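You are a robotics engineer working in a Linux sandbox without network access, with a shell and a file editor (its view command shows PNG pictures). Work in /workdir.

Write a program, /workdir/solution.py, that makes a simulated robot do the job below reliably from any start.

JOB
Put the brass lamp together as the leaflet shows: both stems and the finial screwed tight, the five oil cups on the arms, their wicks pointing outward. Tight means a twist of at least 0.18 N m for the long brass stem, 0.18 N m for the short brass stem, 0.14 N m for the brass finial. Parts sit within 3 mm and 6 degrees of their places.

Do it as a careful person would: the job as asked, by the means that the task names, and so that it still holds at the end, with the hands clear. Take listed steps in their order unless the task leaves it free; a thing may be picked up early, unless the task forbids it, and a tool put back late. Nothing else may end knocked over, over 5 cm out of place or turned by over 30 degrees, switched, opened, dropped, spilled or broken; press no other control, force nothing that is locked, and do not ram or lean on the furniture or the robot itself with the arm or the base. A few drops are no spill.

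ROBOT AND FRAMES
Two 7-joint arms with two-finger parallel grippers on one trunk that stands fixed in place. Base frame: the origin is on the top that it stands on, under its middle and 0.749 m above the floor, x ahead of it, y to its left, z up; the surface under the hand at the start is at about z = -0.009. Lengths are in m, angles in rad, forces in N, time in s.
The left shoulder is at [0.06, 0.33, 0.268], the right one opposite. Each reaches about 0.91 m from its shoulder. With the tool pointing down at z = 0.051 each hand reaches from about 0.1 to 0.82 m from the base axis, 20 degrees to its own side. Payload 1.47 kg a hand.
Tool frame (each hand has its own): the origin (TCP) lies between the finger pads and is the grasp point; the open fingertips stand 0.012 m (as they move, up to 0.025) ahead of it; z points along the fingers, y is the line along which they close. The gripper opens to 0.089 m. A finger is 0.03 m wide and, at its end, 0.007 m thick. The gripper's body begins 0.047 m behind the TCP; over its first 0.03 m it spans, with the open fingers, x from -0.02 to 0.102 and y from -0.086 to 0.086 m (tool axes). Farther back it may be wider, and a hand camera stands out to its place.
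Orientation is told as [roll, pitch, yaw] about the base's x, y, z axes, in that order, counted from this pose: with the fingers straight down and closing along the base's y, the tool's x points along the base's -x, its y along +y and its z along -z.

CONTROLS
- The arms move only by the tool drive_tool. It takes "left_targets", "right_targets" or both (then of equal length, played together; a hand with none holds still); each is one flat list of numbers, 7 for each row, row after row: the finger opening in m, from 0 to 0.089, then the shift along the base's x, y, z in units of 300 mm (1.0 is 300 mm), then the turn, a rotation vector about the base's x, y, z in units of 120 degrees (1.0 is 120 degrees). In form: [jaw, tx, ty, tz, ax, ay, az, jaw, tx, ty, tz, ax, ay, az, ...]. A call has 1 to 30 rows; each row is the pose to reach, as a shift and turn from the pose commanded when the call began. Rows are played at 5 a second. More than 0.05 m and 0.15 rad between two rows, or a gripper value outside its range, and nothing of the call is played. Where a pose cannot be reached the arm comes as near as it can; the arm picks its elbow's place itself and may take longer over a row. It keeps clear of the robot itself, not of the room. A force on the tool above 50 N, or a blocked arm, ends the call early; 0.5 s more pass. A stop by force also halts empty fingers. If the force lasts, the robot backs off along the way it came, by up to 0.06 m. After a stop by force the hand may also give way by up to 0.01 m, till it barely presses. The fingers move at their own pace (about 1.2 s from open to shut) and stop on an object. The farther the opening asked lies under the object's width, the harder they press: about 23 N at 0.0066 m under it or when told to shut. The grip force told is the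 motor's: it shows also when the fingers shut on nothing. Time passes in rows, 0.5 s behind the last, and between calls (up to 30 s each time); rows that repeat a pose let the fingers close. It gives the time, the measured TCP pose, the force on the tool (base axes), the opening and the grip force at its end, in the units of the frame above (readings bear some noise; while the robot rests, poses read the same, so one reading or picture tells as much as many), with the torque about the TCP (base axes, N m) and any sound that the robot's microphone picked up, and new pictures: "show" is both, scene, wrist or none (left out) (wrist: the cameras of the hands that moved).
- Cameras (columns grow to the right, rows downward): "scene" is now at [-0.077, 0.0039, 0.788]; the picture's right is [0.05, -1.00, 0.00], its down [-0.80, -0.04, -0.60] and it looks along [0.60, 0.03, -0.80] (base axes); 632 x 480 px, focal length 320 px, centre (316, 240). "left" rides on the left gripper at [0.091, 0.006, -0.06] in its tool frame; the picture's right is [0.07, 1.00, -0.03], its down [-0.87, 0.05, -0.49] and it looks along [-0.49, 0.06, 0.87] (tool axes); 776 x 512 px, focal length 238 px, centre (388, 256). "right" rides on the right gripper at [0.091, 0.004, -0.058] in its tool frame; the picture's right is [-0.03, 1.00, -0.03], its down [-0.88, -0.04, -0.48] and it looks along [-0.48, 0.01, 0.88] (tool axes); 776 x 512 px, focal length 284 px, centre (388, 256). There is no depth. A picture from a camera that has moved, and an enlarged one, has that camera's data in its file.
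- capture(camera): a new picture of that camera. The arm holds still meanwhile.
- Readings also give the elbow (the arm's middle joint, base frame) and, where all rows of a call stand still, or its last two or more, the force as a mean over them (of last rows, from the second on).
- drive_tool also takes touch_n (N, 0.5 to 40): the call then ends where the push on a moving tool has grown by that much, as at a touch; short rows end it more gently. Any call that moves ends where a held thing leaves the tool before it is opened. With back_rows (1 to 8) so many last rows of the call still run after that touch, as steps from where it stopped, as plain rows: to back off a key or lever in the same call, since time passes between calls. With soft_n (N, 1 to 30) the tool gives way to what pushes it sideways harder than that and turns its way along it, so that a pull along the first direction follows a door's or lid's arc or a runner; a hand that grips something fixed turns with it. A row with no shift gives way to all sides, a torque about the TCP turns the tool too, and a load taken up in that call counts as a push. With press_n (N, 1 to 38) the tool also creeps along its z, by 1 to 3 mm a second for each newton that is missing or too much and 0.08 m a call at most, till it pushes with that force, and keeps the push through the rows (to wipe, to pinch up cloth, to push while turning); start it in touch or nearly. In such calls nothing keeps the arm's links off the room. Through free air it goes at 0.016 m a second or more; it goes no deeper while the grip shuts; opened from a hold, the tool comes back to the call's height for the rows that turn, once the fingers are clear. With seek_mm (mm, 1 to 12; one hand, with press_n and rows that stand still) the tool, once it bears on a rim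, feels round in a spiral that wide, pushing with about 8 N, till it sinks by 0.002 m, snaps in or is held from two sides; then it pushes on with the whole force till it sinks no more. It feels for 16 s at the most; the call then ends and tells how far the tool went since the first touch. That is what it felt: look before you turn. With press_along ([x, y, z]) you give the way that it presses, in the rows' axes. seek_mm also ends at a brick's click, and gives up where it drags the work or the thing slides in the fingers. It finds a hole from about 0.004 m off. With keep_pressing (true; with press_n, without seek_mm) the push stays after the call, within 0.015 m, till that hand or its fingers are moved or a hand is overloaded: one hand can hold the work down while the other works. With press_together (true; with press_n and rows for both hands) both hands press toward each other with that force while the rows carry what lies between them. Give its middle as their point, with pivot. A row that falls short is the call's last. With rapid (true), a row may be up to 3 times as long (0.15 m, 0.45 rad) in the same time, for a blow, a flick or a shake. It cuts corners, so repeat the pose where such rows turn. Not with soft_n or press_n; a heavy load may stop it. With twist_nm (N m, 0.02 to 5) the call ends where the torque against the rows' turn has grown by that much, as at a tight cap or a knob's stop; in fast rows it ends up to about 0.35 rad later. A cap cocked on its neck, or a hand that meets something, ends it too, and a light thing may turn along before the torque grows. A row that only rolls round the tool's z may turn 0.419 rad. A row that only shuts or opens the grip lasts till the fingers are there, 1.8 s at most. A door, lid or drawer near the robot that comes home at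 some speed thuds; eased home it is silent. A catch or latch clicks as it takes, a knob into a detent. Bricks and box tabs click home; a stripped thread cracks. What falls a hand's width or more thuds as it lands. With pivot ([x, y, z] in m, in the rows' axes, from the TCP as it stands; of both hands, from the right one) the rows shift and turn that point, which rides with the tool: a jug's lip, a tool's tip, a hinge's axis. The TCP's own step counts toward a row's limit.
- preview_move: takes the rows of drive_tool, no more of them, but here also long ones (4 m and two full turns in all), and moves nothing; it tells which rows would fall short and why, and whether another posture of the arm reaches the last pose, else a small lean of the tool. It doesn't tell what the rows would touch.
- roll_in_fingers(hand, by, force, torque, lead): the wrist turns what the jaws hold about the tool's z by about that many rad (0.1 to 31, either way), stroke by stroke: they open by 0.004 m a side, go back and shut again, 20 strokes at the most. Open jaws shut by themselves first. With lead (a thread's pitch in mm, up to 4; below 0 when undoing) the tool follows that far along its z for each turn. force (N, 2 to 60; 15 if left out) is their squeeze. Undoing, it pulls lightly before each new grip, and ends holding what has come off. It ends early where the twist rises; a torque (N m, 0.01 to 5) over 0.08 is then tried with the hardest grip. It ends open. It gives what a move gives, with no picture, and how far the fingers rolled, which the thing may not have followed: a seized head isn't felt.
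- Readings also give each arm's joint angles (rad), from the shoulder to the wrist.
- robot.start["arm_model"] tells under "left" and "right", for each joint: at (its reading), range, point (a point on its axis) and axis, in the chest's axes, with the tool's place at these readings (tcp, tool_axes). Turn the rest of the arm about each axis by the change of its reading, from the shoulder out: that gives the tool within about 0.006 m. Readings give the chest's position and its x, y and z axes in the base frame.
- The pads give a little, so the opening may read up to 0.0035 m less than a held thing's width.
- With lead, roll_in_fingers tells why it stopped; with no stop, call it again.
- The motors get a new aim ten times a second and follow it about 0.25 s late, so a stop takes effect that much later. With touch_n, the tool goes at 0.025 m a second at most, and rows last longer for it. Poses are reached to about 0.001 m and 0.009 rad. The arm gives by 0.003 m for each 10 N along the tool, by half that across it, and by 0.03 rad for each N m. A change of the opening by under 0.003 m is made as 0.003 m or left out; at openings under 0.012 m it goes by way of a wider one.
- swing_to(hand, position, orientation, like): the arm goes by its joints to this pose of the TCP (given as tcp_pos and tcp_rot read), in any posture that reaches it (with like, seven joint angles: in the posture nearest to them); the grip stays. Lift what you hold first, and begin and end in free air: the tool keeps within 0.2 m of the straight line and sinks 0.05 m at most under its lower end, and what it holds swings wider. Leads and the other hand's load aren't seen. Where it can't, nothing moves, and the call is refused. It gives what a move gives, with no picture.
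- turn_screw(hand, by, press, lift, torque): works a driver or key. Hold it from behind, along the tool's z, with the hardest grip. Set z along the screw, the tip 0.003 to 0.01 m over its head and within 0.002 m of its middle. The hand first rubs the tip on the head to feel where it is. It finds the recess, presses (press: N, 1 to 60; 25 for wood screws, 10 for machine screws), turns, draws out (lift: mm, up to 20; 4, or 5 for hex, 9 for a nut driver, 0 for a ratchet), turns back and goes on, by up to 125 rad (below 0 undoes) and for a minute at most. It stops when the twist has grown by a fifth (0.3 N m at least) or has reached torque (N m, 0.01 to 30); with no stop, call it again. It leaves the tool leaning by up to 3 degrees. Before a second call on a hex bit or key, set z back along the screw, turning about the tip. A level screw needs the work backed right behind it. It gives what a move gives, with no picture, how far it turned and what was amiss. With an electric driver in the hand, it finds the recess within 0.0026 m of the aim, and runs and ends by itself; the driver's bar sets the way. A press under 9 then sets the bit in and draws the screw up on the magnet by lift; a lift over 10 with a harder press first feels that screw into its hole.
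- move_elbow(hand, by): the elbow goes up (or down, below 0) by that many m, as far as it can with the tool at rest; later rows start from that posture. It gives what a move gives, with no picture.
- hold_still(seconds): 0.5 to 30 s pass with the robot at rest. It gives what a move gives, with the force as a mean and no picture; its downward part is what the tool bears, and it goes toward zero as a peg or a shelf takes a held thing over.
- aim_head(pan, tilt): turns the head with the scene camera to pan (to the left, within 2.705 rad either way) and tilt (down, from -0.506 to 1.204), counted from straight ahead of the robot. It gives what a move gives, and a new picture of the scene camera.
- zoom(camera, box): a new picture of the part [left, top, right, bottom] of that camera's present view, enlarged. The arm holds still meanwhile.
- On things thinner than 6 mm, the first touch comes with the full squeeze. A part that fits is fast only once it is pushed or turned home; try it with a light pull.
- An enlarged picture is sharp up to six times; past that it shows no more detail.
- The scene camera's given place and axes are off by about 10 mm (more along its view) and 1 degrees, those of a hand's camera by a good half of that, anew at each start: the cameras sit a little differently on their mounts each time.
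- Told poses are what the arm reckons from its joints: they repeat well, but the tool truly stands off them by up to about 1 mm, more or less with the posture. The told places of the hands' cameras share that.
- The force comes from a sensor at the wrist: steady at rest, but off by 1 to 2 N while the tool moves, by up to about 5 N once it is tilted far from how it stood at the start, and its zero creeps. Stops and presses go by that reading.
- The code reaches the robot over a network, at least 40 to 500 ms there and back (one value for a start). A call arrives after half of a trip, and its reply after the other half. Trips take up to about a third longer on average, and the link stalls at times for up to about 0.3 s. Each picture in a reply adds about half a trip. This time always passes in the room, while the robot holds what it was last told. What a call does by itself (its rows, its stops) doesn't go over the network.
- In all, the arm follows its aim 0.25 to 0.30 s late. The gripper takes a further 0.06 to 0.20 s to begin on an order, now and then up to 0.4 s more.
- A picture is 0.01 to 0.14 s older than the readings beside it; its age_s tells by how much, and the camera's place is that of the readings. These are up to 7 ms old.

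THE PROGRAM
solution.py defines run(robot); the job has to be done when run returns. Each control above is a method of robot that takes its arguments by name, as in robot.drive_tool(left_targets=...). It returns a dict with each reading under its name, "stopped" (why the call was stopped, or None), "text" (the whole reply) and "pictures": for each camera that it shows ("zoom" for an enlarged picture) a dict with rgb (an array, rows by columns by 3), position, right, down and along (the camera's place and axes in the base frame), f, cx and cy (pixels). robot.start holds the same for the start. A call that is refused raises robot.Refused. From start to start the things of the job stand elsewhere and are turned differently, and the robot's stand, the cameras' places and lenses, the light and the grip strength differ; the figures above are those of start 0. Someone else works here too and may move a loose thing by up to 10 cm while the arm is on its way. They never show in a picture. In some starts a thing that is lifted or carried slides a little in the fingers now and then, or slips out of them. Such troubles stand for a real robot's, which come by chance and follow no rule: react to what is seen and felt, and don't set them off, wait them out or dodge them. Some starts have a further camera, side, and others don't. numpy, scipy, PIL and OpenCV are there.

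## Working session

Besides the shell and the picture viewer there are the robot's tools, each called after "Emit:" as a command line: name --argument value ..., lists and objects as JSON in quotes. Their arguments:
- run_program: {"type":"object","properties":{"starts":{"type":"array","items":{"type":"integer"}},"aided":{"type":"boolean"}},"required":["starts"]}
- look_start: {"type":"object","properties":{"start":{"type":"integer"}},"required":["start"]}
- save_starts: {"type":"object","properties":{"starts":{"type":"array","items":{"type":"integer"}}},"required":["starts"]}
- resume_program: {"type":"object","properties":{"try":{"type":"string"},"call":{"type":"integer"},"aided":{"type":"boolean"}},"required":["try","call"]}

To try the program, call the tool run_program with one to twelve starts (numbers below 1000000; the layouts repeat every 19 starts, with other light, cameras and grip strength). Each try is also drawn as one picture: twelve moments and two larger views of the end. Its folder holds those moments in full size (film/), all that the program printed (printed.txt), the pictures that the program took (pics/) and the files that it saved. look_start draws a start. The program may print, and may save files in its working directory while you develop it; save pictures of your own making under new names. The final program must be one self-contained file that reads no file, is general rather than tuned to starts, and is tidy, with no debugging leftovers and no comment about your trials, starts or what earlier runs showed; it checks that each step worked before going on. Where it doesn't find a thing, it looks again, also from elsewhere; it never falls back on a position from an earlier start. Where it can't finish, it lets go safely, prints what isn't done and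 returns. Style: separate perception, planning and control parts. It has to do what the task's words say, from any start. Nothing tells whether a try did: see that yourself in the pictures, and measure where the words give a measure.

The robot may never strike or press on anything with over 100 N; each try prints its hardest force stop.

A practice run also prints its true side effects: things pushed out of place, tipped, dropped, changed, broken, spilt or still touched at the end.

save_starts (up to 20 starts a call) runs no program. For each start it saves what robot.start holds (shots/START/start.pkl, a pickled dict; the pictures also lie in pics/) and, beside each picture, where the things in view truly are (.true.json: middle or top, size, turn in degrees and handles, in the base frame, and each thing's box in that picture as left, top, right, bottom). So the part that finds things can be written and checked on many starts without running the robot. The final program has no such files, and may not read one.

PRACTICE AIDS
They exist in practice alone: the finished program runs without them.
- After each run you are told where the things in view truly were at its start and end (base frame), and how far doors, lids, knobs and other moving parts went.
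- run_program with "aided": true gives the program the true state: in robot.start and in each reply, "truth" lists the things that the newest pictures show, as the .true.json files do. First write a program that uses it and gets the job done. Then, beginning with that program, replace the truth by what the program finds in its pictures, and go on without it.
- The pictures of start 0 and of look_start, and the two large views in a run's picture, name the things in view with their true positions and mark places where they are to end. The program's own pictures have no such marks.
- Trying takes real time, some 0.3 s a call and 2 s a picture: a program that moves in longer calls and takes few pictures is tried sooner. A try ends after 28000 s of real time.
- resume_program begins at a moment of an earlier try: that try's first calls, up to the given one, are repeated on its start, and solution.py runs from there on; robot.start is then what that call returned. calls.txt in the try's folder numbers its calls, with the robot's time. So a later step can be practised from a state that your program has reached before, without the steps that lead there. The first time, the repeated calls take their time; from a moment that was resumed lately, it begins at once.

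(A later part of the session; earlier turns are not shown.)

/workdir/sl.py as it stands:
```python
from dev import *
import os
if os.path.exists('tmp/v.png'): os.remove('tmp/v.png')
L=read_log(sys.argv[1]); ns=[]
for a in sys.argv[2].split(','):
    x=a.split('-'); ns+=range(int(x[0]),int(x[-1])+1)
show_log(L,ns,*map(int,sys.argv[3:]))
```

Emit:
run_program --starts '[22,13,29,4,5,6]' --aided true

```text
start 22: the program ran to its end; ended at 1177 s after 887 calls; force stops 0; side effects: brass finial is still touched; picture: runs/018_start22/film.png
truly, at the start (base frame, m): brass lamp foot middle [0.49, 0.024, 0.025], turned -168.0 degrees; brass drip dish middle [0.462, -0.324, 0.003], turned 36.0 degrees; brass collar middle [0.573, -0.352, 0.0], turned -33.0 degrees; brass arm wheel middle [0.593, 0.308, 0.002], turned -48.0 degrees; brass oil cup middle [0.675, 0.2, 0.012], turned -80.0 degrees; brass oil cup middle [0.619, 0.224, 0.012], turned -80.0 degrees; brass oil cup middle [0.575, 0.182, 0.012], turned -80.0 degrees; brass oil cup middle [0.519, 0.206, 0.012], turned -80.0 degrees; brass oil cup middle [0.454, 0.246, 0.004], turned -179.0 degrees; long brass stem middle [0.401, -0.119, 0.005], turned 3.0 degrees; short brass stem middle [0.506, -0.115, 0.003], turned 72.0 degrees; brass finial middle [0.538, -0.241, 0.005], turned 19.0 degrees; red cup tray middle [0.559, 0.271, 0.0], turned 100.0 degrees; teal t-shirt middle [0.344, 0.555, 0.022], its own corners (two of the hem, then the upper outer ends) [[0.349, 0.634, -0.008], [0.349, 0.561, -0.008], [0.241, 0.518, -0.009], [0.427, 0.6, -0.009]], the middle of its top edge [0.312, 0.475, -0.005], 20% lying open; brass lamp leaflet middle [0.224, 0.128, 0.123], turned 78.0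 degrees; red stem tray middle [0.532, -0.305, -0.003], turned 73.0 degrees
truly, at the end (base frame, m): brass lamp foot middle [0.472, -0.134, 0.025], turned -156.0 degrees; brass drip dish middle [0.472, -0.134, 0.039], turned 48.0 degrees; brass collar middle [0.472, -0.134, 0.112], turned -23.0 degrees; brass arm wheel middle [0.477, -0.132, 0.169], turned -71.0 degrees; brass oil cup middle [0.675, 0.2, 0.012], turned -80.0 degrees; brass oil cup middle [0.619, 0.224, 0.012], turned -80.0 degrees; brass oil cup middle [0.575, 0.182, 0.012], turned -80.0 degrees; brass oil cup middle [0.519, 0.206, 0.012], turned -80.0 degrees; brass oil cup middle [0.454, 0.246, 0.004], turned -179.0 degrees; long brass stem middle [0.472, -0.134, 0.089], turned -130.0 degrees; short brass stem middle [0.472, -0.134, 0.154], turned -128.0 degrees; brass finial middle [0.451, -0.36, 0.299], turned 91.0 degrees; red stem tray middle [0.536, -0.324, -0.003], turned 78.0 degrees; red cup tray middle [0.559, 0.271, 0.0], turned 100.0 degrees; teal t-shirt middle [0.344, 0.555, 0.022], its own corners (two of the hem, then the upper outer ends) [[0.349, 0.634, -0.008], [0.349, 0.561, -0.008], [0.241, 0.518, -0.009], [0.427, 0.6, -0.009]], the middle of its top edge [0.312, 0.475, -0.005], 20% lying open; brass lamp leaflet middle [0.224, 0.128, 0.123], turned 78.0 degrees
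Setback: the finial does not go into its place.
Setback: the finial is no longer where it was.
Setback: the finial does not go into its place.
Setback: the finial is no longer where it was.
Setback: the finial does not go into its place.
Setback: the finial is no longer where it was.
Setback: the finial does not go into its place.
Setback: the finial is no longer where it was.
Setback: the finial has shifted.
Setback: the finial does not go into its place.

start 13: the program ran to its end; ended at 620 s after 294 calls; force stops 0; side effects: none; picture: runs/018_start13/film.png
truly, at the start (base frame, m): brass lamp foot middle [0.596, 0.091, 0.033], turned 73.0 degrees; brass drip dish middle [0.491, -0.263, 0.009], turned -61.0 degrees; brass collar middle [0.658, -0.276, 0.006], turned -59.0 degrees; brass arm wheel middle [0.571, 0.367, 0.008], turned 30.0 degrees; brass oil cup middle [0.704, 0.264, 0.019], turned -75.0 degrees; brass oil cup middle [0.639, 0.285, 0.019], turned -75.0 degrees; brass oil cup middle [0.594, 0.234, 0.019], turned -75.0 degrees; brass oil cup middle [0.529, 0.255, 0.019], turned -75.0 degrees; brass oil cup middle [0.455, 0.35, 0.008], turned -63.0 degrees; long brass stem middle [0.458, -0.037, 0.011], turned -11.0 degrees; short brass stem middle [0.651, -0.205, 0.013], turned 165.0 degrees; brass finial middle [0.591, -0.029, 0.008], turned 17.0 degrees; brass lamp leaflet middle [0.253, -0.014, 0.128], turned 94.0 degrees; red cup tray middle [0.568, 0.33, 0.005], turned 105.0 degrees; teal t-shirt middle [0.323, 0.634, 0.027], its own corners (two of the hem, then the upper outer ends) [[0.319, 0.713, -0.004], [0.327, 0.641, -0.004], [0.225, 0.585, -0.004], [0.4, 0.688, -0.004]], the middle of its top edge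 [0.301, 0.55, 0.0], 20% lying open; red stem tray middle [0.569, -0.224, 0.003], turned 86.0 degrees
truly, at the end (base frame, m): brass lamp foot middle [0.597, 0.092, 0.033], turned 67.0 degrees; brass drip dish middle [0.597, 0.092, 0.049], turned -66.0 degrees; brass collar middle [0.597, 0.092, 0.13], turned 117.0 degrees; brass arm wheel middle [0.603, 0.091, 0.194], turned -108.0 degrees; brass oil cup middle [0.704, 0.264, 0.019], turned -75.0 degrees; brass oil cup middle [0.639, 0.285, 0.019], turned -75.0 degrees; brass oil cup middle [0.594, 0.234, 0.019], turned -75.0 degrees; brass oil cup middle [0.529, 0.255, 0.019], turned -75.0 degrees; brass oil cup middle [0.455, 0.35, 0.008], turned -63.0 degrees; long brass stem middle [0.597, 0.092, 0.104], turned 127.0 degrees; short brass stem middle [0.597, 0.092, 0.177], turned 155.0 degrees; brass finial middle [0.592, -0.031, 0.007], turned -40.0 degrees; red cup tray middle [0.568, 0.33, 0.005], turned 105.0 degrees; red stem tray middle [0.569, -0.224, 0.003], turned 86.0 degrees; teal t-shirt middle [0.323, 0.634, 0.027], its own corners (two of the hem, then the upper outer ends) [[0.319, 0.713, -0.004], [0.327, 0.641, -0.004], [0.225, 0.585, -0.004], [0.4, 0.688, -0.004]], the middle of its top edge [0.301, 0.55, 0.0], 20% lying open
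Setback: the left hand finds no way.
Setback: the left hand finds no way.
Setback: the left hand finds no way.
Setback: the left hand finds no way.
Setback: the left hand finds no way.
Setback: the left hand finds no way.
Setback: the left hand finds no way.
Setback: the left hand finds no way.
Setback: the left hand finds no way.
Setback: the left hand finds no way.
Setback: the left hand finds no way.
Setback: the left hand finds no way.
Setback: the left hand finds no way.
Setback: the left hand finds no way.

start 29: the program ran to its end; ended at 1126 s after 849 calls; force stops 1, the hardest at 50 N; side effects: brass finial is still touched; picture: runs/018_start29/film.png
truly, at the start (base frame, m): brass lamp foot middle [0.572, 0.023, 0.037], turned -28.0 degrees; brass drip dish middle [0.374, -0.331, 0.013], turned 59.0 degrees; brass collar middle [0.51, -0.376, 0.01], turned -21.0 degrees; brass arm wheel middle [0.533, 0.334, 0.012], turned -8.0 degrees; brass oil cup middle [0.66, 0.218, 0.023], turned -71.0 degrees; brass oil cup middle [0.594, 0.234, 0.023], turned -71.0 degrees; brass oil cup middle [0.553, 0.18, 0.023], turned -71.0 degrees; brass oil cup middle [0.487, 0.197, 0.023], turned -71.0 degrees; brass oil cup middle [0.362, 0.254, 0.01], turned 6.0 degrees; long brass stem middle [0.479, -0.103, 0.015], turned -120.0 degrees; short brass stem middle [0.545, -0.238, 0.042], turned -138.0 degrees; brass finial middle [0.485, -0.3, 0.016], turned -123.0 degrees; red cup tray middle [0.52, 0.275, 0.009], turned 109.0 degrees; brass lamp leaflet middle [0.199, 0.05, 0.131], turned 84.0 degrees; red stem tray middle [0.459, -0.297, 0.007], turned 76.0 degrees; teal t-shirt middle [0.312, 0.583, 0.031], its own corners (two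 of the hem, then the upper outer ends) [[0.316, 0.662, 0.0], [0.317, 0.59, 0.0], [0.21, 0.544, 0.0], [0.394, 0.63, 0.0]], the middle of its top edge [0.282, 0.502, 0.004], 20% lying open
truly, at the end (base frame, m): brass lamp foot middle [0.539, -0.018, 0.037], turned -49.0 degrees; brass drip dish middle [0.539, -0.018, 0.052], turned -21.0 degrees; brass collar middle [0.54, -0.018, 0.134], turned -40.0 degrees; brass arm wheel middle [0.543, -0.023, 0.198], turned -138.0 degrees; brass oil cup middle [0.66, 0.218, 0.023], turned -71.0 degrees; brass oil cup middle [0.594, 0.234, 0.023], turned -71.0 degrees; brass oil cup middle [0.553, 0.18, 0.023], turned -71.0 degrees; brass oil cup middle [0.487, 0.197, 0.023], turned -71.0 degrees; brass oil cup middle [0.362, 0.254, 0.01], turned 6.0 degrees; long brass stem middle [0.539, -0.018, 0.108], turned -153.0 degrees; short brass stem middle [0.539, -0.018, 0.18], turned -158.0 degrees; brass finial middle [0.451, -0.36, 0.306], turned 104.0 degrees; red stem tray middle [0.459, -0.297, 0.007], turned 76.0 degrees; red cup tray middle [0.52, 0.275, 0.009], turned 109.0 degrees; teal t-shirt middle [0.312, 0.583, 0.031], its own corners (two of the hem, then the upper outer ends) [[0.316, 0.662, 0.0], [0.317, 0.59, 0.0], [0.21, 0.544, 0.0], [0.394, 0.63, 0.0]], the middle of its top edge [0.282, 0.502, 0.004], 20% lying open
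Setback: the right hand did not get there: stopped in row 5 (right hand): the held thing left the tool; the commanded pose is now the measured one.
Setback: the finial does not go into its place.
Setback: the finial is no longer where it was.
Setback: the finial has slipped out.
Setback: the finial does not go into its place.
Setback: the finial does not go into its place.
Setback: the finial does not go into its place.
Setback: the finial does not go into its place.

start 4: the program ran to its end; ended at 1545 s after 803 calls; force stops 0; side effects: none; picture: runs/018_start4/film.png
truly, at the start (base frame, m): brass lamp foot middle [0.514, 0.0, 0.037], turned 172.0 degrees; brass drip dish middle [0.424, -0.413, 0.014], turned -24.0 degrees; brass collar middle [0.578, -0.398, 0.01], turned -45.0 degrees; brass arm wheel middle [0.548, 0.341, 0.014], turned -100.0 degrees; brass oil cup middle [0.643, 0.148, 0.023], turned -106.0 degrees; brass oil cup middle [0.586, 0.179, 0.023], turned -85.0 degrees; brass oil cup middle [0.534, 0.138, 0.023], turned -75.0 degrees; brass oil cup middle [0.475, 0.169, 0.023], turned -85.0 degrees; brass oil cup middle [0.334, 0.146, 0.007], turned -145.0 degrees; long brass stem middle [0.611, -0.139, 0.015], turned -61.0 degrees; short brass stem middle [0.547, -0.26, 0.017], turned 85.0 degrees; brass finial middle [0.466, -0.168, 0.012], turned -176.0 degrees; brass lamp leaflet middle [0.196, -0.002, 0.132], turned 91.0 degrees; red cup tray middle [0.525, 0.235, 0.009], turned 95.0 degrees; teal t-shirt middle [0.253, 0.502, 0.031], its own corners (two of the hem, then the upper outer ends) [[0.248, 0.581, 0.001], [0.257, 0.509, 0.001], [0.155, 0.452, 0.0], [0.329, 0.557, 0.0]], the middle of its top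 edge [0.231, 0.418, 0.004], 20% lying open; red stem tray middle [0.495, -0.359, 0.007], turned 100.0 degrees
truly, at the end (base frame, m): brass lamp foot middle [0.451, -0.235, 0.045], turned -148.0 degrees; brass drip dish middle [0.45, -0.233, 0.06], turned 17.0 degrees; brass collar middle [0.448, -0.223, 0.139], turned -5.0 degrees; brass arm wheel middle [0.452, -0.213, 0.201], turned -78.0 degrees; brass oil cup middle [0.643, 0.148, 0.023], turned -106.0 degrees; brass oil cup middle [0.586, 0.179, 0.023], turned -85.0 degrees; brass oil cup middle [0.534, 0.138, 0.023], turned -75.0 degrees; brass oil cup middle [0.475, 0.169, 0.023], turned -85.0 degrees; brass oil cup middle [0.334, 0.146, 0.007], turned -145.0 degrees; long brass stem middle [0.449, -0.226, 0.114], turned 109.0 degrees; short brass stem middle [0.447, -0.217, 0.184], turned 107.0 degrees; brass finial middle [0.483, -0.41, 0.016], turned -70.0 degrees; red stem tray middle [0.484, -0.394, 0.007], turned 104.0 degrees; red cup tray middle [0.524, 0.235, 0.009], turned 95.0 degrees; teal t-shirt middle [0.253, 0.502, 0.031], its own corners (two of the hem, then the upper outer ends) [[0.248, 0.581, 0.001], [0.257, 0.509, 0.001], [0.155, 0.452, 0.0], [0.329, 0.557, 0.0]], the middle of its top edge [0.231, 0.418, 0.004], 20% lying open
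Setback: the finial does not go into its place.
Setback: the finial does not go into its place.
Setback: the finial does not go into its place.
Setback: the finial is no longer where it was.
Setback: the lamp is not in sight.
Setback: the lamp is not in sight.
Setback: the lamp is not in sight.
Setback: the lamp is not in sight.
Setback: the lamp is not in sight.
Setback: the lamp is not in sight.
Setback: the lamp is not in sight.
Setback: the lamp is not in sight.

start 5: the program ran to its end; ended at 533 s after 225 calls; force stops 0; side effects: none; picture: runs/018_start5/film.png
truly, at the start (base frame, m): brass lamp foot middle [0.629, 0.104, 0.035], turned -34.0 degrees; brass drip dish middle [0.518, -0.287, 0.011], turned -170.0 degrees; brass collar middle [0.665, -0.258, 0.008], turned 51.0 degrees; brass arm wheel middle [0.545, 0.377, 0.01], turned 151.0 degrees; brass oil cup middle [0.682, 0.265, 0.02], turned -82.0 degrees; brass oil cup middle [0.621, 0.295, 0.02], turned -82.0 degrees; brass oil cup middle [0.57, 0.251, 0.02], turned -82.0 degrees; brass oil cup middle [0.509, 0.28, 0.02], turned -82.0 degrees; brass oil cup middle [0.397, 0.292, 0.005], turned 175.0 degrees; long brass stem middle [0.475, -0.063, 0.013], turned 2.0 degrees; short brass stem middle [0.676, -0.155, 0.015], turned -124.0 degrees; brass finial middle [0.581, -0.116, 0.013], turned 175.0 degrees; red cup tray middle [0.557, 0.35, 0.007], turned 98.0 degrees; brass lamp leaflet middle [0.244, 0.079, 0.129], turned 101.0 degrees; teal t-shirt middle [0.256, 0.593, 0.029], its own corners (two of the hem, then the upper outer ends) [[0.242, 0.672, -0.002], [0.259, 0.601, -0.002], [0.163, 0.534, -0.002], [0.326, 0.656, -0.002]], the middle of its top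 edge [0.242, 0.508, 0.002], 20% lying open; red stem tray middle [0.586, -0.223, 0.004], turned 100.0 degrees
truly, at the end (base frame, m): brass lamp foot middle [0.628, 0.105, 0.035], turned -37.0 degrees; brass drip dish middle [0.628, 0.105, 0.05], turned -23.0 degrees; brass collar middle [0.628, 0.105, 0.132], turned -39.0 degrees; brass arm wheel middle [0.623, 0.102, 0.196], turned 126.0 degrees; brass oil cup middle [0.682, 0.265, 0.02], turned -82.0 degrees; brass oil cup middle [0.621, 0.295, 0.02], turned -82.0 degrees; brass oil cup middle [0.57, 0.251, 0.02], turned -82.0 degrees; brass oil cup middle [0.509, 0.28, 0.02], turned -82.0 degrees; brass oil cup middle [0.397, 0.292, 0.005], turned 175.0 degrees; long brass stem middle [0.628, 0.105, 0.106], turned 40.0 degrees; short brass stem middle [0.628, 0.105, 0.178], turned -36.0 degrees; brass finial middle [0.582, -0.114, 0.013], turned 120.0 degrees; red cup tray middle [0.557, 0.35, 0.007], turned 98.0 degrees; red stem tray middle [0.586, -0.223, 0.004], turned 100.0 degrees; brass lamp leaflet middle [0.243, 0.082, 0.129], turned 99.0 degrees; teal t-shirt middle [0.256, 0.593, 0.029], its own corners (two of the hem, then the upper outer ends) [[0.242, 0.672, -0.002], [0.259, 0.601, -0.002], [0.163, 0.534, -0.002], [0.326, 0.656, -0.002]], the middle of its top edge [0.242, 0.508, 0.002], 20% lying open
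Setback: there is no way to take the finial.
Setback: there is no way to take the finial.
Setback: there is no way to take the finial.
Setback: there is no way to take the finial.
Setback: there is no way to take the finial.
Setback: there is no way to take the finial.
Setback: there is no way to take the finial.
Setback: there is no way to take the finial.
Setback: there is no way to take the finial.
Setback: there is no way to take the finial.
Setback: there is no way to take the finial.
Setback: there is no way to take the finial.
Setback: there is no way to take the finial.
Setback: there is no way to take the finial.

start 6: the program ran to its end; ended at 591 s after 391 calls; force stops 0; side effects: none; picture: runs/018_start6/film.png
truly, at the start (base frame, m): brass lamp foot middle [0.501, 0.027, 0.035], turned -64.0 degrees; brass drip dish middle [0.486, -0.285, 0.011], turned 120.0 degrees; brass collar middle [0.633, -0.291, 0.008], turned 176.0 degrees; brass arm wheel middle [0.554, 0.424, 0.011], turned 39.0 degrees; brass oil cup middle [0.686, 0.231, 0.021], turned -92.0 degrees; brass oil cup middle [0.625, 0.26, 0.021], turned -82.0 degrees; brass oil cup middle [0.573, 0.216, 0.021], turned -82.0 degrees; brass oil cup middle [0.512, 0.261, 0.021], turned -61.0 degrees; brass oil cup middle [0.409, 0.272, 0.012], turned 28.0 degrees; long brass stem middle [0.431, -0.096, 0.013], turned 33.0 degrees; short brass stem middle [0.576, -0.216, 0.015], turned -95.0 degrees; brass finial middle [0.632, -0.202, 0.014], turned 120.0 degrees; brass lamp leaflet middle [0.25, 0.01, 0.129], turned 91.0 degrees; red cup tray middle [0.56, 0.314, 0.007], turned 98.0 degrees; red stem tray middle [0.548, -0.249, 0.005], turned 103.0 degrees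; teal t-shirt middle [0.314, 0.591, 0.029], its own corners (two of the hem, then the upper outer ends) [[0.31, 0.67, -0.002], [0.318, 0.598, -0.002], [0.215, 0.542, -0.002], [0.391, 0.645, -0.002]], the middle of its top edge [0.291, 0.507, 0.002], 20% lying open
truly, at the end (base frame, m): brass lamp foot middle [0.491, -0.092, 0.043], turned -93.0 degrees; brass drip dish middle [0.491, -0.09, 0.059], turned -89.0 degrees; brass collar middle [0.488, -0.081, 0.139], turned 104.0 degrees; brass arm wheel middle [0.49, -0.067, 0.202], turned -45.0 degrees; brass oil cup middle [0.686, 0.231, 0.021], turned -92.0 degrees; brass oil cup middle [0.625, 0.26, 0.021], turned -82.0 degrees; brass oil cup middle [0.573, 0.216, 0.021], turned -82.0 degrees; brass oil cup middle [0.512, 0.261, 0.021], turned -61.0 degrees; brass oil cup middle [0.409, 0.272, 0.012], turned 28.0 degrees; long brass stem middle [0.489, -0.083, 0.114], turned 175.0 degrees; short brass stem middle [0.486, -0.074, 0.185], turned -49.0 degrees; brass finial middle [0.47, -0.413, 0.009], turned -111.0 degrees; red cup tray middle [0.56, 0.314, 0.007], turned 98.0 degrees; red stem tray middle [0.549, -0.249, 0.005], turned 103.0 degrees; teal t-shirt middle [0.314, 0.591, 0.029], its own corners (two of the hem, then the upper outer ends) [[0.31, 0.67, -0.002], [0.318, 0.598, -0.002], [0.215, 0.542, -0.002], [0.391, 0.645, -0.002]], the middle of its top edge [0.291, 0.507, 0.002], 20% lying open
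Setback: the finial does not go into its place.
Setback: the finial is no longer where it was.
Setback: there is no way to take the finial.
Setback: there is no way to take the finial.
Setback: there is no way to take the finial.
Setback: there is no way to take the finial.
Setback: there is no way to take the finial.
Setback: there is no way to take the finial.
Setback: there is no way to take the finial.
Setback: there is no way to take the finial.
Setback: there is no way to take the finial.
Setback: there is no way to take the finial.
Setback: there is no way to take the finial.
```

```bash
cd /workdir && sed -n '/kind=finial/,$p' runs/018_start22/notes.txt | grep -v " load " | cut -c1-200 | head -24; python sl.py 018_start22 214-232 4 400
```

```text
 217   365 plan    r p[ 479.1 -161.6  291.7] F[ 0.1  1.  -1.7] g87.6/0 kind=finial(-90, 6) place=[ 0.  0. 18.]
 222   376 look    r p[ 539.6 -252.4   69.1] F[-0.1  0.5 -0.4] g38.1/0 <finial s0.83 t96.9 T[ 538 -243    5] t97 y-39 e[-0.   0.3  0.4]> moved=[-0.01 -1.27  0.01]
 223   379 down    r p[ 532.2 -248.7   26.2] F[-0.2  0.4 -0.4] g38.1/0 short=0.84
 224   380 grip    r p[ 532.1 -248.7   26.2] F[-0.3  0.4 -0.2] g24.9/28 width=24.44
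 230   388 joint   r p[480.5   7.2 225.2] F[ 0.   1.4 -4.2] g24.9/28 <finial s0.77 t0.4 T[487  26 235] t0 y-110 e[-0.3  1.2  0.3]> off=[-0.44  1.15 26.83] turn=[ 0.05 -0.44 -0.  ]
 233   390 joint   r p[481.5   6.  208.7] F[-0.1  1.5 -4.3] g24.9/28 <finial s0.77 t0.3 T[488  25 219] t0 y-110 e[-0.4  1.2  0.1]> off=[ 0.6   0.06 10.62] turn=[-0.   -0.32  0.  ]
      # 234 drive_tool stopped in row 9 (right hand): the force on the tool changed by as much as was asked
 236   393 joint   r p[480.9   6.7 200.5] F[-0.3  1.2 -3. ] g24.9/28 <finial s0.75 t0.1 T[488  25 211] t0 y-110 e[-0.9  1.2 -0. ]> off=[0.09 0.11 2.53] turn=[-0.1 -0.1  0. ]
      # 238 drive_tool stopped in row 2 (right hand): the force on the tool changed by as much as was asked
 240   396 joint   r p[480.9   6.7 200.4] F[-0.1  1.3 -2.8] g24.9/29 <finial s0.74 t0.2 T[488  25 211] t0 y-110 e[-0.8  1.2  0. ]> off=[0.11 0.06 2.55] turn=[-0.14 -0.18 -0.  ]
      # 242 drive_tool stopped in row 2 (right hand): the force on the tool changed by as much as was asked
 244   399 joint   r p[480.9   6.7 200.3] F[-0.3  1.2 -2.6] g24.9/28 <finial s0.75 t0.1 T[488  25 211] t0 y-110 e[-1.   1.3 -0. ]> off=[0.06 0.06 2.51] turn=[-0.09 -0.11  0.  ]
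      # 246 drive_tool stopped in row 2 (right hand): the force on the tool changed by as much as was asked
 248   402 joint   r p[481.    6.8 200.3] F[-0.2  1.3 -2.8] g24.9/28 <finial s0.75 t0.2 T[488  25 211] t0 y-110 e[-1.   1.5 -0.1]> off=[0.08 0.04 2.47] turn=[-0.11 -0.13 -0.  ]
 252   404 joint   r p[481.    6.8 200.3] F[-1.6  0.3  1.4] g24.9/28 <finial s0.75 t0.1 T[488  25 211] t0 y-110 e[-0.9  1.2 -0. ]> off=[0.06 0.15 2.52] turn=[-0.01 -0.06  0.  ]
      # 254 drive_tool stopped in row 2 (right hand): the force on the tool changed by as much as was asked
 256   407 joint   r p[481.    6.8 200.2] F[-0.2  1.6 -2.3] g24.9/28 <finial s0.74 t0.4 T[488  25 211] t0 y-110 e[-0.9  1.4 -0. ]> off=[0.15 0.   2.51] turn=[-0.21 -0.34  0.  ]
      # 258 drive_tool stopped in row 2 (right hand): the force on the tool changed by as much as was asked
 260   410 joint   r p[481.    6.8 200.3] F[-0.1  1.3 -2.6] g24.9/28 <finial s0.75 t0.2 T[488  25 211] t0 y-110 e[-0.7  1.3 -0. ]> off=[0.12 0.05 2.52] turn=[-0.15 -0.18 -0.  ]
      # 262 drive_tool stopped in row 2 (right hand): the force on the tool changed by as much as was asked
 264   413 joint   r p[481.    6.8 200.3] F[ 0.1  1.4 -2.7] g24.9/28 <finial s0.75 t0.1 T[488  25 211] t0 y-110 e[-0.6  1.1  0.1]> off=[0.08 0.14 2.58] turn=[-0.07 -0.06  0.  ]
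      # 266 drive_tool stopped in row 2 (right hand): the force on the tool changed by as much as was asked
 268   415 joint   r p[481.    6.8 200.2] F[-0.1  1.5 -2.6] g24.9/27 <finial s0.75 t0.2 T[488  25 211] t0 y-110 e[-0.6  1.1  0.1]> off=[0.15 0.08 2.57] turn=[-0.14 -0.19 -0.  ]
      # 270 drive_tool stopped in row 2 (right hand): the force on the tool changed by as much as was asked
```

View /workdir/tmp/v.png

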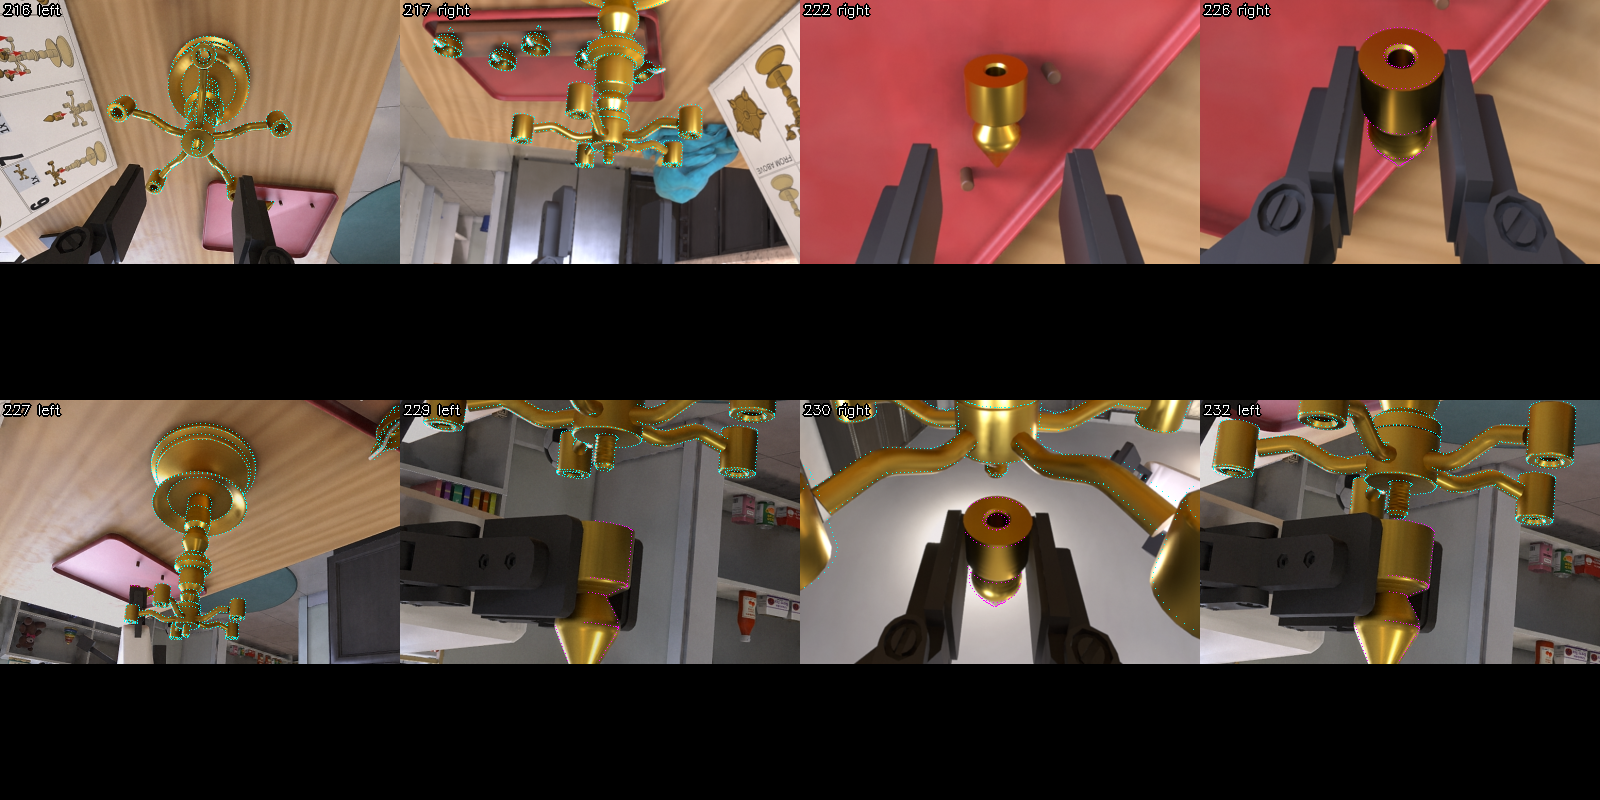

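```bash
cd /workdir && for s in 29 4 6; do echo == $s; sed -n '/kind=finial/,$p' runs/018_start$s/notes.txt | grep -E "plan|joint" | cut -c1-200 | sed -n '1p;6p'; done; echo; grep -E "SETBACK|above 50|left the tool|plan|survey" runs/018_start29/notes.txt | cut -c1-200; grep -v -E "changed by as much|torque grew" runs/018_start29/notes.txt | grep "#" | cut -c1-250; grep -h -E "tight|rolled" runs/018_start{4,5,6,13}/notes.txt | grep -v "twist=.* -\?0.0[0-9]\? *\]$" | cut -c1-140
```

```text
== 29
 229   382 plan    r p[ 609.5 -151.   312.7] F[-0.2  0.6 -0.4] g87.8/0 kind=finial(-80, 9) place=[ 0.  0. 18.]
 292   507 joint   r p[555.1  21.5 239.6] F[-0.4  0.2 -0.9] g27.7/25 <finial s0.70 t0.4 T[571  22 246] t0 y-59 e[-0.2 -0.1 -0.6]> off=[0.31 0.09 4.96] turn=[ 0.2  -0.29 -0.  ]
== 4
 234   456 plan    r p[ 398.7 -129.1  303.9] F[-2.2  0.4  0.7] g88.1/0 kind=finial(-70, 6) place=[ 0.  0. 18.]
 260   505 joint   r p[494.3  -4.4 232.3] F[-3.  -0.6  1.2] g27.2/28 <finial s0.67 t0.2 T[513   1 239] t0 y-169 e[ 0.9  0.7 -0. ]> off=[0.39 0.19 2.55] turn=[ 0.16 -0.09 -0.  ]
== 6
 248   408 plan    r p[347.8 -23.  347.7] F[-0.5  0.8 -0.3] g87.6/0 kind=finial(-70, 6) place=[ 0.  0. 18.]
 275   449 joint   r p[487.9  12.4 238.1] F[-1.1  0.4  0.2] g27.6/28 <finial s0.73 t0.1 T[497  28 243] t0 y-110 e[ 0.5  1.1 -1. ]> off=[-0.08 -0.15  3.48] turn=[-0.05  0.13  0.  ]

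  28    52 survey  lacking={}
  28    52 plan    r p[ 459.7 -360.8  319.5] F[-0.2 -0.2 -0.3] g88.9/0 kind=dish(0, 5) place=[ 0.  0. 11.]
  63   122 plan    r p[572.4  22.3 117.8] F[ 0.   0.1 -0.5] g38.4/0 kind=long stem(-70, 9) place=[ 0.  0. 27.]
 120   222 plan    r p[572.   24.3 134.8] F[ 0.   0.2 -0.5] g61.2/0 kind=collar(0, 5.3) place=[0. 0. 7.]
 143   253 plan    r p[572.1  22.2 197.2] F[ 0.2 -0.2 -0.2] g51.7/0 kind=short stem(0, 14) place=[ 0.  0. 44.]
 200   335 plan    l p[381.7  19.9 234.7] F[ 0.5  0.1 -0.3] g88.9/0 kind=wheel(0, 9) place=[ 8.9  -6.47 12.  ]
 229   382 plan    r p[ 609.5 -151.   312.7] F[-0.2  0.6 -0.4] g87.8/0 kind=finial(-80, 9) place=[ 0.  0. 18.]
      # 240 drive_tool stopped in row 5 (right hand): the held thing left the tool
 240   407 SETBACK why=the right hand did not get there: stopped in row 5 (right hand): the h
 269   452 survey  lacking={}
 269   452 plan    r p[ 460.7 -358.9  319.9] F[ 0.1  0.5 -0.5] g87.8/0 kind=finial(-80, 6) place=[ 0.  0. 18.]
 374   576 SETBACK why=the finial does not go into its place
 380   590 SETBACK why=the finial is no longer where it was
 406   632 survey  lacking={}
 406   632 plan    r p[ 460.1 -359.7  320.7] F[-0.2  0.3 -0.4] g88.2/0 kind=finial(-70, 6) place=[ 0.  0. 18.]
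      # 415 drive_tool stopped in row 5 (right hand): the held thing left the tool
 416   668 SETBACK why=the finial has slipped out
 441   711 survey  lacking={}
 441   711 plan    r p[ 459.9 -360.2  319.2] F[-0.2  0.2 -0.3] g88.5/0 kind=finial(-70, 6) place=[ 0.  0. 18.]
 534   815 SETBACK why=the finial does not go into its place
 539   827 plan    r p[ 483.1 -363.9   69. ] F[-0.5  0.6 -0.1] g39.5/0 kind=finial(-80, 9) place=[ 0.  0. 18.]
 641   917 SETBACK why=the finial does not go into its place
 647   931 plan    r p[ 466.1 -339.2   76.6] F[-0.5  0.2 -0.1] g39.5/0 kind=finial(-80, 9) place=[ 0.  0. 18.]
 752  1027 SETBACK why=the finial does not go into its place
 758  1040 plan    r p[ 465.4 -339.9   76.4] F[-0.7 -0.3 -0.3] g39.5/0 kind=finial(-80, 9) place=[ 0.  0. 18.]
 847  1118 SETBACK why=the finial does not go into its place
      # 240 drive_tool stopped in row 5 (right hand): the held thing left the tool
      # 415 drive_tool stopped in row 5 (right hand): the held thing left the tool
      # 505 drive_tool stops so far: 1, the hardest at 50 N | stopped in row 5 (right hand): the force on the tool passed its limit at 50 N (the readings are from after the stop)
      # 508 drive_tool stops so far: 1, the hardest at 50 N
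      # 509 drive_tool stops so far: 1, the hardest at 50 N
      # 512 drive_tool stops so far: 1, the hardest at 50 N
      # 515 drive_tool stops so far: 1, the hardest at 50 N
      # 521 drive_tool stops so far: 1, the hardest at 50 N
      # 525 drive_tool stops so far: 1, the hardest at 50 N
      # 529 drive_tool stops so far: 1, the hardest at 50 N
      # 533 drive_tool stops so far: 1, the hardest at 50 N
      # 535 drive_tool stops so far: 1, the hardest at 50 N
      # 536 drive_tool stops so far: 1, the hardest at 50 N
      # 537 drive_tool stops so far: 1, the hardest at 50 N
      # 538 drive_tool stops so far: 1, the hardest at 50 N
      # 540 drive_tool stops so far: 1, the hardest at 50 N
      # 541 drive_tool stops so far: 1, the hardest at 50 N
      # 542 drive_tool stops so far: 1, the hardest at 50 N
      # 544 drive_tool stops so far: 1, the hardest at 50 N
      # 545 drive_tool stops so far: 1, the hardest at 50 N
      # 546 drive_tool stops so far: 1, the hardest at 50 N
      # 549 drive_tool stops so far: 1, the hardest at 50 N
      # 552 drive_tool stops so far: 1, the hardest at 50 N
      # 555 drive_tool stops so far: 1, the hardest at 50 N
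      # 558 drive_tool stops so far: 1, the hardest at 50 N
      # 564 drive_tool stops so far: 1, the hardest at 50 N
      # 568 drive_tool stops so far: 1, the hardest at 50 N
      # 572 drive_tool stops so far: 1, the hardest at 50 N
      # 576 drive_tool stops so far: 1, the hardest at 50 N
      # 580 drive_tool stops so far: 1, the hardest at 50 N
      # 584 drive_tool stops so far: 1, the hardest at 50 N
      # 588 drive_tool stops so far: 1, the hardest at 50 N
      # 592 drive_tool stops so far: 1, the hardest at 50 N
      # 596 drive_tool stops so far: 1, the hardest at 50 N
      # 600 drive_tool stops so far: 1, the hardest at 50 N
      # 604 drive_tool stops so far: 1, the hardest at 50 N
      # 608 drive_tool stops so far: 1, the hardest at 50 N
      # 612 drive_tool stops so far: 1, the hardest at 50 N
      # 616 drive_tool stops so far: 1, the hardest at 50 N
      # 620 drive_tool stops so far: 1, the hardest at 50 N
      # 624 drive_tool stops so far: 1, the hardest at 50 N
      # 628 drive_tool stops so far: 1, the hardest at 50 N
      # 632 drive_tool stops so far: 1, the hardest at 50 N
      # 636 drive_tool stops so far: 1, the hardest at 50 N
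      # 640 drive_tool stops so far: 1, the hardest at 50 N
      # 642 drive_tool stops so far: 1, the hardest at 50 N
      # 643 drive_tool stops so far: 1, the hardest at 50 N
      # 644 drive_tool stops so far: 1, the hardest at 50 N
      # 645 drive_tool stops so far: 1, the hardest at 50 N
      # 646 drive_tool stops so far: 1, the hardest at 50 N
      # 648 drive_tool stops so far: 1, the hardest at 50 N
      # 649 drive_tool stops so far: 1, the hardest at 50 N
      # 650 swing_to stops so far: 1, the hardest at 50 N
      # 651 drive_tool stops so far: 1, the hardest at 50 N
      # 653 drive_tool stops so far: 1, the hardest at 50 N
      # 654 drive_tool stops so far: 1, the hardest at 50 N
      # 655 drive_tool stops so far: 1, the hardest at 50 N
      # 658 drive_tool stops so far: 1, the hardest at 50 N
      # 659 drive_tool stops so far: 1, the hardest at 50 N
      # 662 drive_tool stops so far: 1, the hardest at 50 N
      # 665 drive_tool stops so far: 1, the hardest at 50 N
      # 671 drive_tool stops so far: 1, the hardest at 50 N
      # 675 drive_tool stops so far: 1, the hardest at 50 N
      # 679 drive_tool stops so far: 1, the hardest at 50 N
      # 683 drive_tool stops so far: 1, the hardest at 50 N
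      # 687 drive_tool stops so far: 1, the hardest at 50 N
      # 691 drive_tool stops so far: 1, the hardest at 50 N
      # 695 drive_tool stops so far: 1, the hardest at 50 N
      # 699 drive_tool stops so far: 1, the hardest at 50 N
      # 703 drive_tool stops so far: 1, the hardest at 50 N
      # 707 drive_tool stops so far: 1, the hardest at 50 N
      # 711 drive_tool stops so far: 1, the hardest at 50 N
      # 715 drive_tool stops so far: 1, the hardest at 50 N
      # 719 drive_tool stops so far: 1, the hardest at 50 N
      # 723 drive_tool stops so far: 1, the hardest at 50 N
      # 727 drive_tool stops so far: 1, the hardest at 50 N
      # 731 drive_tool stops so far: 1, the hardest at 50 N
      # 735 drive_tool stops so far: 1, the hardest at 50 N
      # 739 drive_tool stops so far: 1, the hardest at 50 N
      # 743 drive_tool stops so far: 1, the hardest at 50 N
      # 747 drive_tool stops so far: 1, the hardest at 50 N
      # 751 drive_tool stops so far: 1, the hardest at 50 N
      # 753 drive_tool stops so far: 1, the hardest at 50 N
      # 754 drive_tool stops so far: 1, the hardest at 50 N
      # 755 drive_tool stops so far: 1, the hardest at 50 N
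      # 756 drive_tool stops so far: 1, the hardest at 50 N
      # 757 drive_tool stops so far: 1, the hardest at 50 N
      # 759 drive_tool stops so far: 1, the hardest at 50 N
      # 760 drive_tool stops so far: 1, the hardest at 50 N
      # 761 drive_tool stops so far: 1, the hardest at 50 N
      # 763 drive_tool stops so far: 1, the hardest at 50 N
      # 764 drive_tool stops so far: 1, the hardest at 50 N
      # 765 drive_tool stops so far: 1, the hardest at 50 N
      # 768 drive_tool stops so far: 1, the hardest at 50 N
      # 771 drive_tool stops so far: 1, the hardest at 50 N
      # 774 drive_tool stops so far: 1, the hardest at 50 N
      # 777 drive_tool stops so far: 1, the hardest at 50 N
      # 780 drive_tool stops so far: 1, the hardest at 50 N
      # 783 drive_tool stops so far: 1, the hardest at 50 N
      # 789 drive_tool stops so far: 1, the hardest at 50 N
      # 790 drive_tool stops so far: 1, the hardest at 50 N
      # 796 drive_tool stops so far: 1, the hardest at 50 N
      # 797 drive_tool stops so far: 1, the hardest at 50 N
      # 800 drive_tool stops so far: 1, the hardest at 50 N
      # 806 drive_tool stops so far: 1, the hardest at 50 N
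      # 807 drive_tool stops so far: 1, the hardest at 50 N
      # 810 drive_tool stops so far: 1, the hardest at 50 N
      # 816 drive_tool stops so far: 1, the hardest at 50 N
      # 817 drive_tool stops so far: 1, the hardest at 50 N
      # 820 drive_tool stops so far: 1, the hardest at 50 N
      # 823 drive_tool stops so far: 1, the hardest at 50 N
      # 829 drive_tool stops so far: 1, the hardest at 50 N
      # 830 drive_tool stops so far: 1, the hardest at 50 N
      # 833 drive_tool stops so far: 1, the hardest at 50 N
      # 836 drive_tool stops so far: 1, the hardest at 50 N
      # 842 drive_tool stops so far: 1, the hardest at 50 N
      # 846 drive_tool stops so far: 1, the hardest at 50 N
      # 847 drive_tool stops so far: 1, the hardest at 50 N
      # 848 drive_tool stops so far: 1, the hardest at 50 N
      # 849 drive_tool stops so far: 1, the hardest at 50 N
 121   232 rolled  r p[513.6   0.5 111.1] F[ 0.5 -0.4  0.5] g30.9/28 twist=[ 0.02 -0.03  0.  ]
 129   255 rolled  r p[513.4   0.3 109.4] F[ 0.2 -0.2  0.9] g30.3/27 twist=[-0.21 -0.06 -0.15]
 134   264 tight   r p[514.    0.4 104.3] F[-1.   0.2  0.8] g30.9/28 twist=[-0.13 -0.03 -0.25] margin=1.8
 206   408 tight   r p[514.    1.  169.3] F[ 0.1 -1.5  0.3] g27.9/28 twist=[-0.05 -0.03 -0.23] margin=1.8
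  96   237 rolled  l p[627.6 104.4 111.4] F[-1.1 -0.1  0.4] g31.2/28 twist=[-0.23 -0.02  0.  ]
 104   258 rolled  l p[627.5 104.8 109.9] F[-0.1 -0.7  0.5] g31.2/28 twist=[-0.1   0.04 -0.25]
 109   266 tight   l p[627.8 104.2 104.6] F[ 0.1 -0.3  0.4] g30.7/28 twist=[ 0.04  0.   -0.36] margin=1.8
 190   433 rolled  l p[627.6 105.1 175. ] F[-0.7 -2.2  0.8] g28.3/27 twist=[ 0.1   0.   -0.14]
 195   444 tight   l p[628.5 104.  170.6] F[1.1 0.1 0.6] g28.1/28 twist=[-0.08  0.01 -0.13] margin=1.8
 102   208 rolled  l p[500.2  26.9 108.1] F[0.8 0.1 0.1] g31.2/27 twist=[ 0.01 -0.02 -0.36]
 107   216 tight   l p[500.2  25.6 105.3] F[ 0.5 -0.1  0.9] g31.2/28 twist=[-0.06  0.03 -0.42] margin=1.8
 206   337 rolled  l p[498.   28.5 177.2] F[ 0.9 -0.8  0.3] g28.3/28 twist=[0.01 0.02 0.  ]
 214   357 rolled  l p[497.2  28.2 175.1] F[0.  0.6 0.3] g28.3/28 twist=[-0.02  0.02 -0.17]
 219   364 tight   l p[497.6  27.9 171.2] F[0.4 0.2 0.8] g28.3/28 twist=[ 0.01  0.03 -0.14] margin=1.8
 103   214 rolled  l p[597.1  92.8 109.4] F[ 2.3  0.4 -0.3] g31.2/24 twist=[-0.07 -0.03 -0.1 ]
 108   223 tight   l p[597.3  92.2 103.2] F[0.7 1.4 1.9] g31.2/24 twist=[ 0.13  0.56 -0.17] margin=1.8
 204   383 tight   l p[597.2  91.7 169.4] F[0.1 1.  0.6] g28.8/25 twist=[ 0.01  0.03 -0.13] margin=1.8
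```

```bash
cd /workdir && grep -B12 -A6 -m1 "SETBACK" runs/018_start29/notes.txt | cut -c1-200;  grep -B8 -m1 "SETBACK" runs/018_start13/notes.txt | cut -c1-200
```

```text
 219   370 joint   l p[561.4  14.7 249. ] F[ 0.3  0.  -2.6] g45.6/25 <wheel s0.75 t0.2 T[576  18 232] t0 y-123> off=[-0.05 -1.07 34.75] turn=[-0.17  0.07  0.  ]
 222   371 load    l p[561.6  16.3 248.4] F[ 0.4  0.1 -2.1] g45.6/25 <wheel s0.74 t0.2 T[576  20 232] t0 y-123> moved=[ 0.1   0.1  -0.68]
 222   371 joint   l p[561.6  16.3 248.4] F[ 0.4  0.1 -2.1] g45.6/25 <wheel s0.74 t0.2 T[576  20 232] t0 y-123> off=[-0.22  0.49 34.25] turn=[-0.16  0.06 -0.  ]
 225   378 load    l p[561.6  16.3 215.3] F[ 0.5  0.3 -2.5] g45.6/25 <wheel s0.73 t0.2 T[576  20 198] t0 y-123> moved=[ 0.02 -0.21 -0.26]
 225   378 joint   l p[561.6  16.3 215.3] F[ 0.5  0.3 -2.5] g45.6/25 <wheel s0.73 t0.2 T[576  20 198] t0 y-123> off=[-0.07  0.47  0.86] turn=[-0.17  0.03  0.  ]
 229   382 confirm <wheel s0.70 t0.0 T[576  20 198] t0 y-123> off=[-0.04  0.45  0.33] turn=[  -0.02   -0.05 -105.05]
 229   382 plan    r p[ 609.5 -151.   312.7] F[-0.2  0.6 -0.4] g87.8/0 kind=finial(-80, 9) place=[ 0.  0. 18.]
 234   398 look    r p[ 481.4 -306.5   75.2] F[ 0.1  0.2 -0.4] g41.0/0 <finial s0.84 t97.0 T[ 487 -301   15] t97 y-65 e[0.2 0.  0. ]> moved=[ 2.17 -0.56  0.01]
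 235   401 down    r p[ 490.  -296.1   31.8] F[-0.2  0.6 -0.4] g41.0/0 short=0.05
 236   403 grip    r p[ 490.3 -296.1   31.9] F[0.3 0.3 0.2] g27.7/25 width=27.19
 238   404 load    r p[ 489.3 -296.3   70.2] F[-0.1  0.2 -1.8] g27.7/25 <finial s0.85 t97.0 T[ 486 -301   53] t97 y-68 e[0.6 0.1 1.2]> moved=[ 0.77  0.13 -0.77]
      # 240 drive_tool stopped in row 5 (right hand): the held thing left the tool
 240   407 SETBACK why=the right hand did not get there: stopped in row 5 (right hand): the h
 269   452 survey  lacking={}
 269   452 plan    r p[ 460.7 -358.9  319.9] F[ 0.1  0.5 -0.5] g87.8/0 kind=finial(-80, 6) place=[ 0.  0. 18.]
 273   481 look    r p[ 504.5 -251.9   76.1] F[ 0.   0.3 -0.3] g41.0/0 <finial s0.80 t96.9 T[ 500 -257   15] t97 y-39 e[ 0.3 -0.8 -1.5]> moved=[ 0.05 -0.86  0.02]
 274   484 down    r p[ 497.1 -262.1   33.2] F[ 0.1  0.1 -0.1] g41.0/0 short=-0.08
 275   486 grip    r p[ 497.1 -262.1   33.1] F[ 0.1  0.1 -0.2] g27.7/25 width=27.19
 277   488 load    r p[ 496.9 -262.7   70.7] F[-0.4  0.3 -1.9] g27.7/25 <finial s0.84 t97.1 T[ 500 -257   53] t97 y-40 e[-0.1 -1.5  0.4]> moved=[ 0.86  0.39 -2.24]
 223   413 load    l p[592.4  84.4 261.7] F[ 0.7  0.5 -2.1] g45.6/25 <wheel s0.72 t0.3 T[605  92 244] t0 y-108> moved=[-0.98  0.62  0.22]
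 223   413 joint   l p[592.4  84.4 261.7] F[ 0.7  0.5 -2.1] g45.6/25 <wheel s0.72 t0.3 T[605  92 244] t0 y-108> off=[ 2.17  1.22 49.06] turn=[ 0.15 -0.24  0.  ]
 226   415 load    l p[590.5  83.9 248.3] F[ 0.5  0.6 -1.5] g45.6/25 <wheel s0.73 t0.3 T[603  91 229] t0 y-108> moved=[ 0.3  -0.07 -0.51]
 226   415 joint   l p[590.5  83.9 248.3] F[ 0.5  0.6 -1.5] g45.6/25 <wheel s0.72 t0.3 T[603  91 229] t0 y-108> off=[ 0.1   0.43 35.36] turn=[ 0.18 -0.17 -0.  ]
 229   422 load    l p[590.6  84.  212.7] F[ 0.4  0.4 -1.7] g45.6/25 <wheel s0.71 t0.2 T[603  91 194] t0 y-108> moved=[ 0.13  0.1  -1.28]
 229   422 joint   l p[590.6  84.  212.7] F[ 0.4  0.4 -1.7] g45.6/25 <wheel s0.71 t0.2 T[603  91 194] t0 y-108> off=[-0.28  0.49  0.64] turn=[ 0.18 -0.13 -0.  ]
 233   426 confirm <wheel s0.70 t0.2 T[603  91 194] t0 y-108> off=[0.05 0.58 0.29] turn=[  0.14   0.12 -90.14]
 233   426 plan    l p[589.6  83.8 257.7] F[ 0.4  0.5 -0.3] g56.8/0 kind=finial(-90, 6) place=[ 0.  0. 18.]
 240   451 SETBACK why=the left hand finds no way
```

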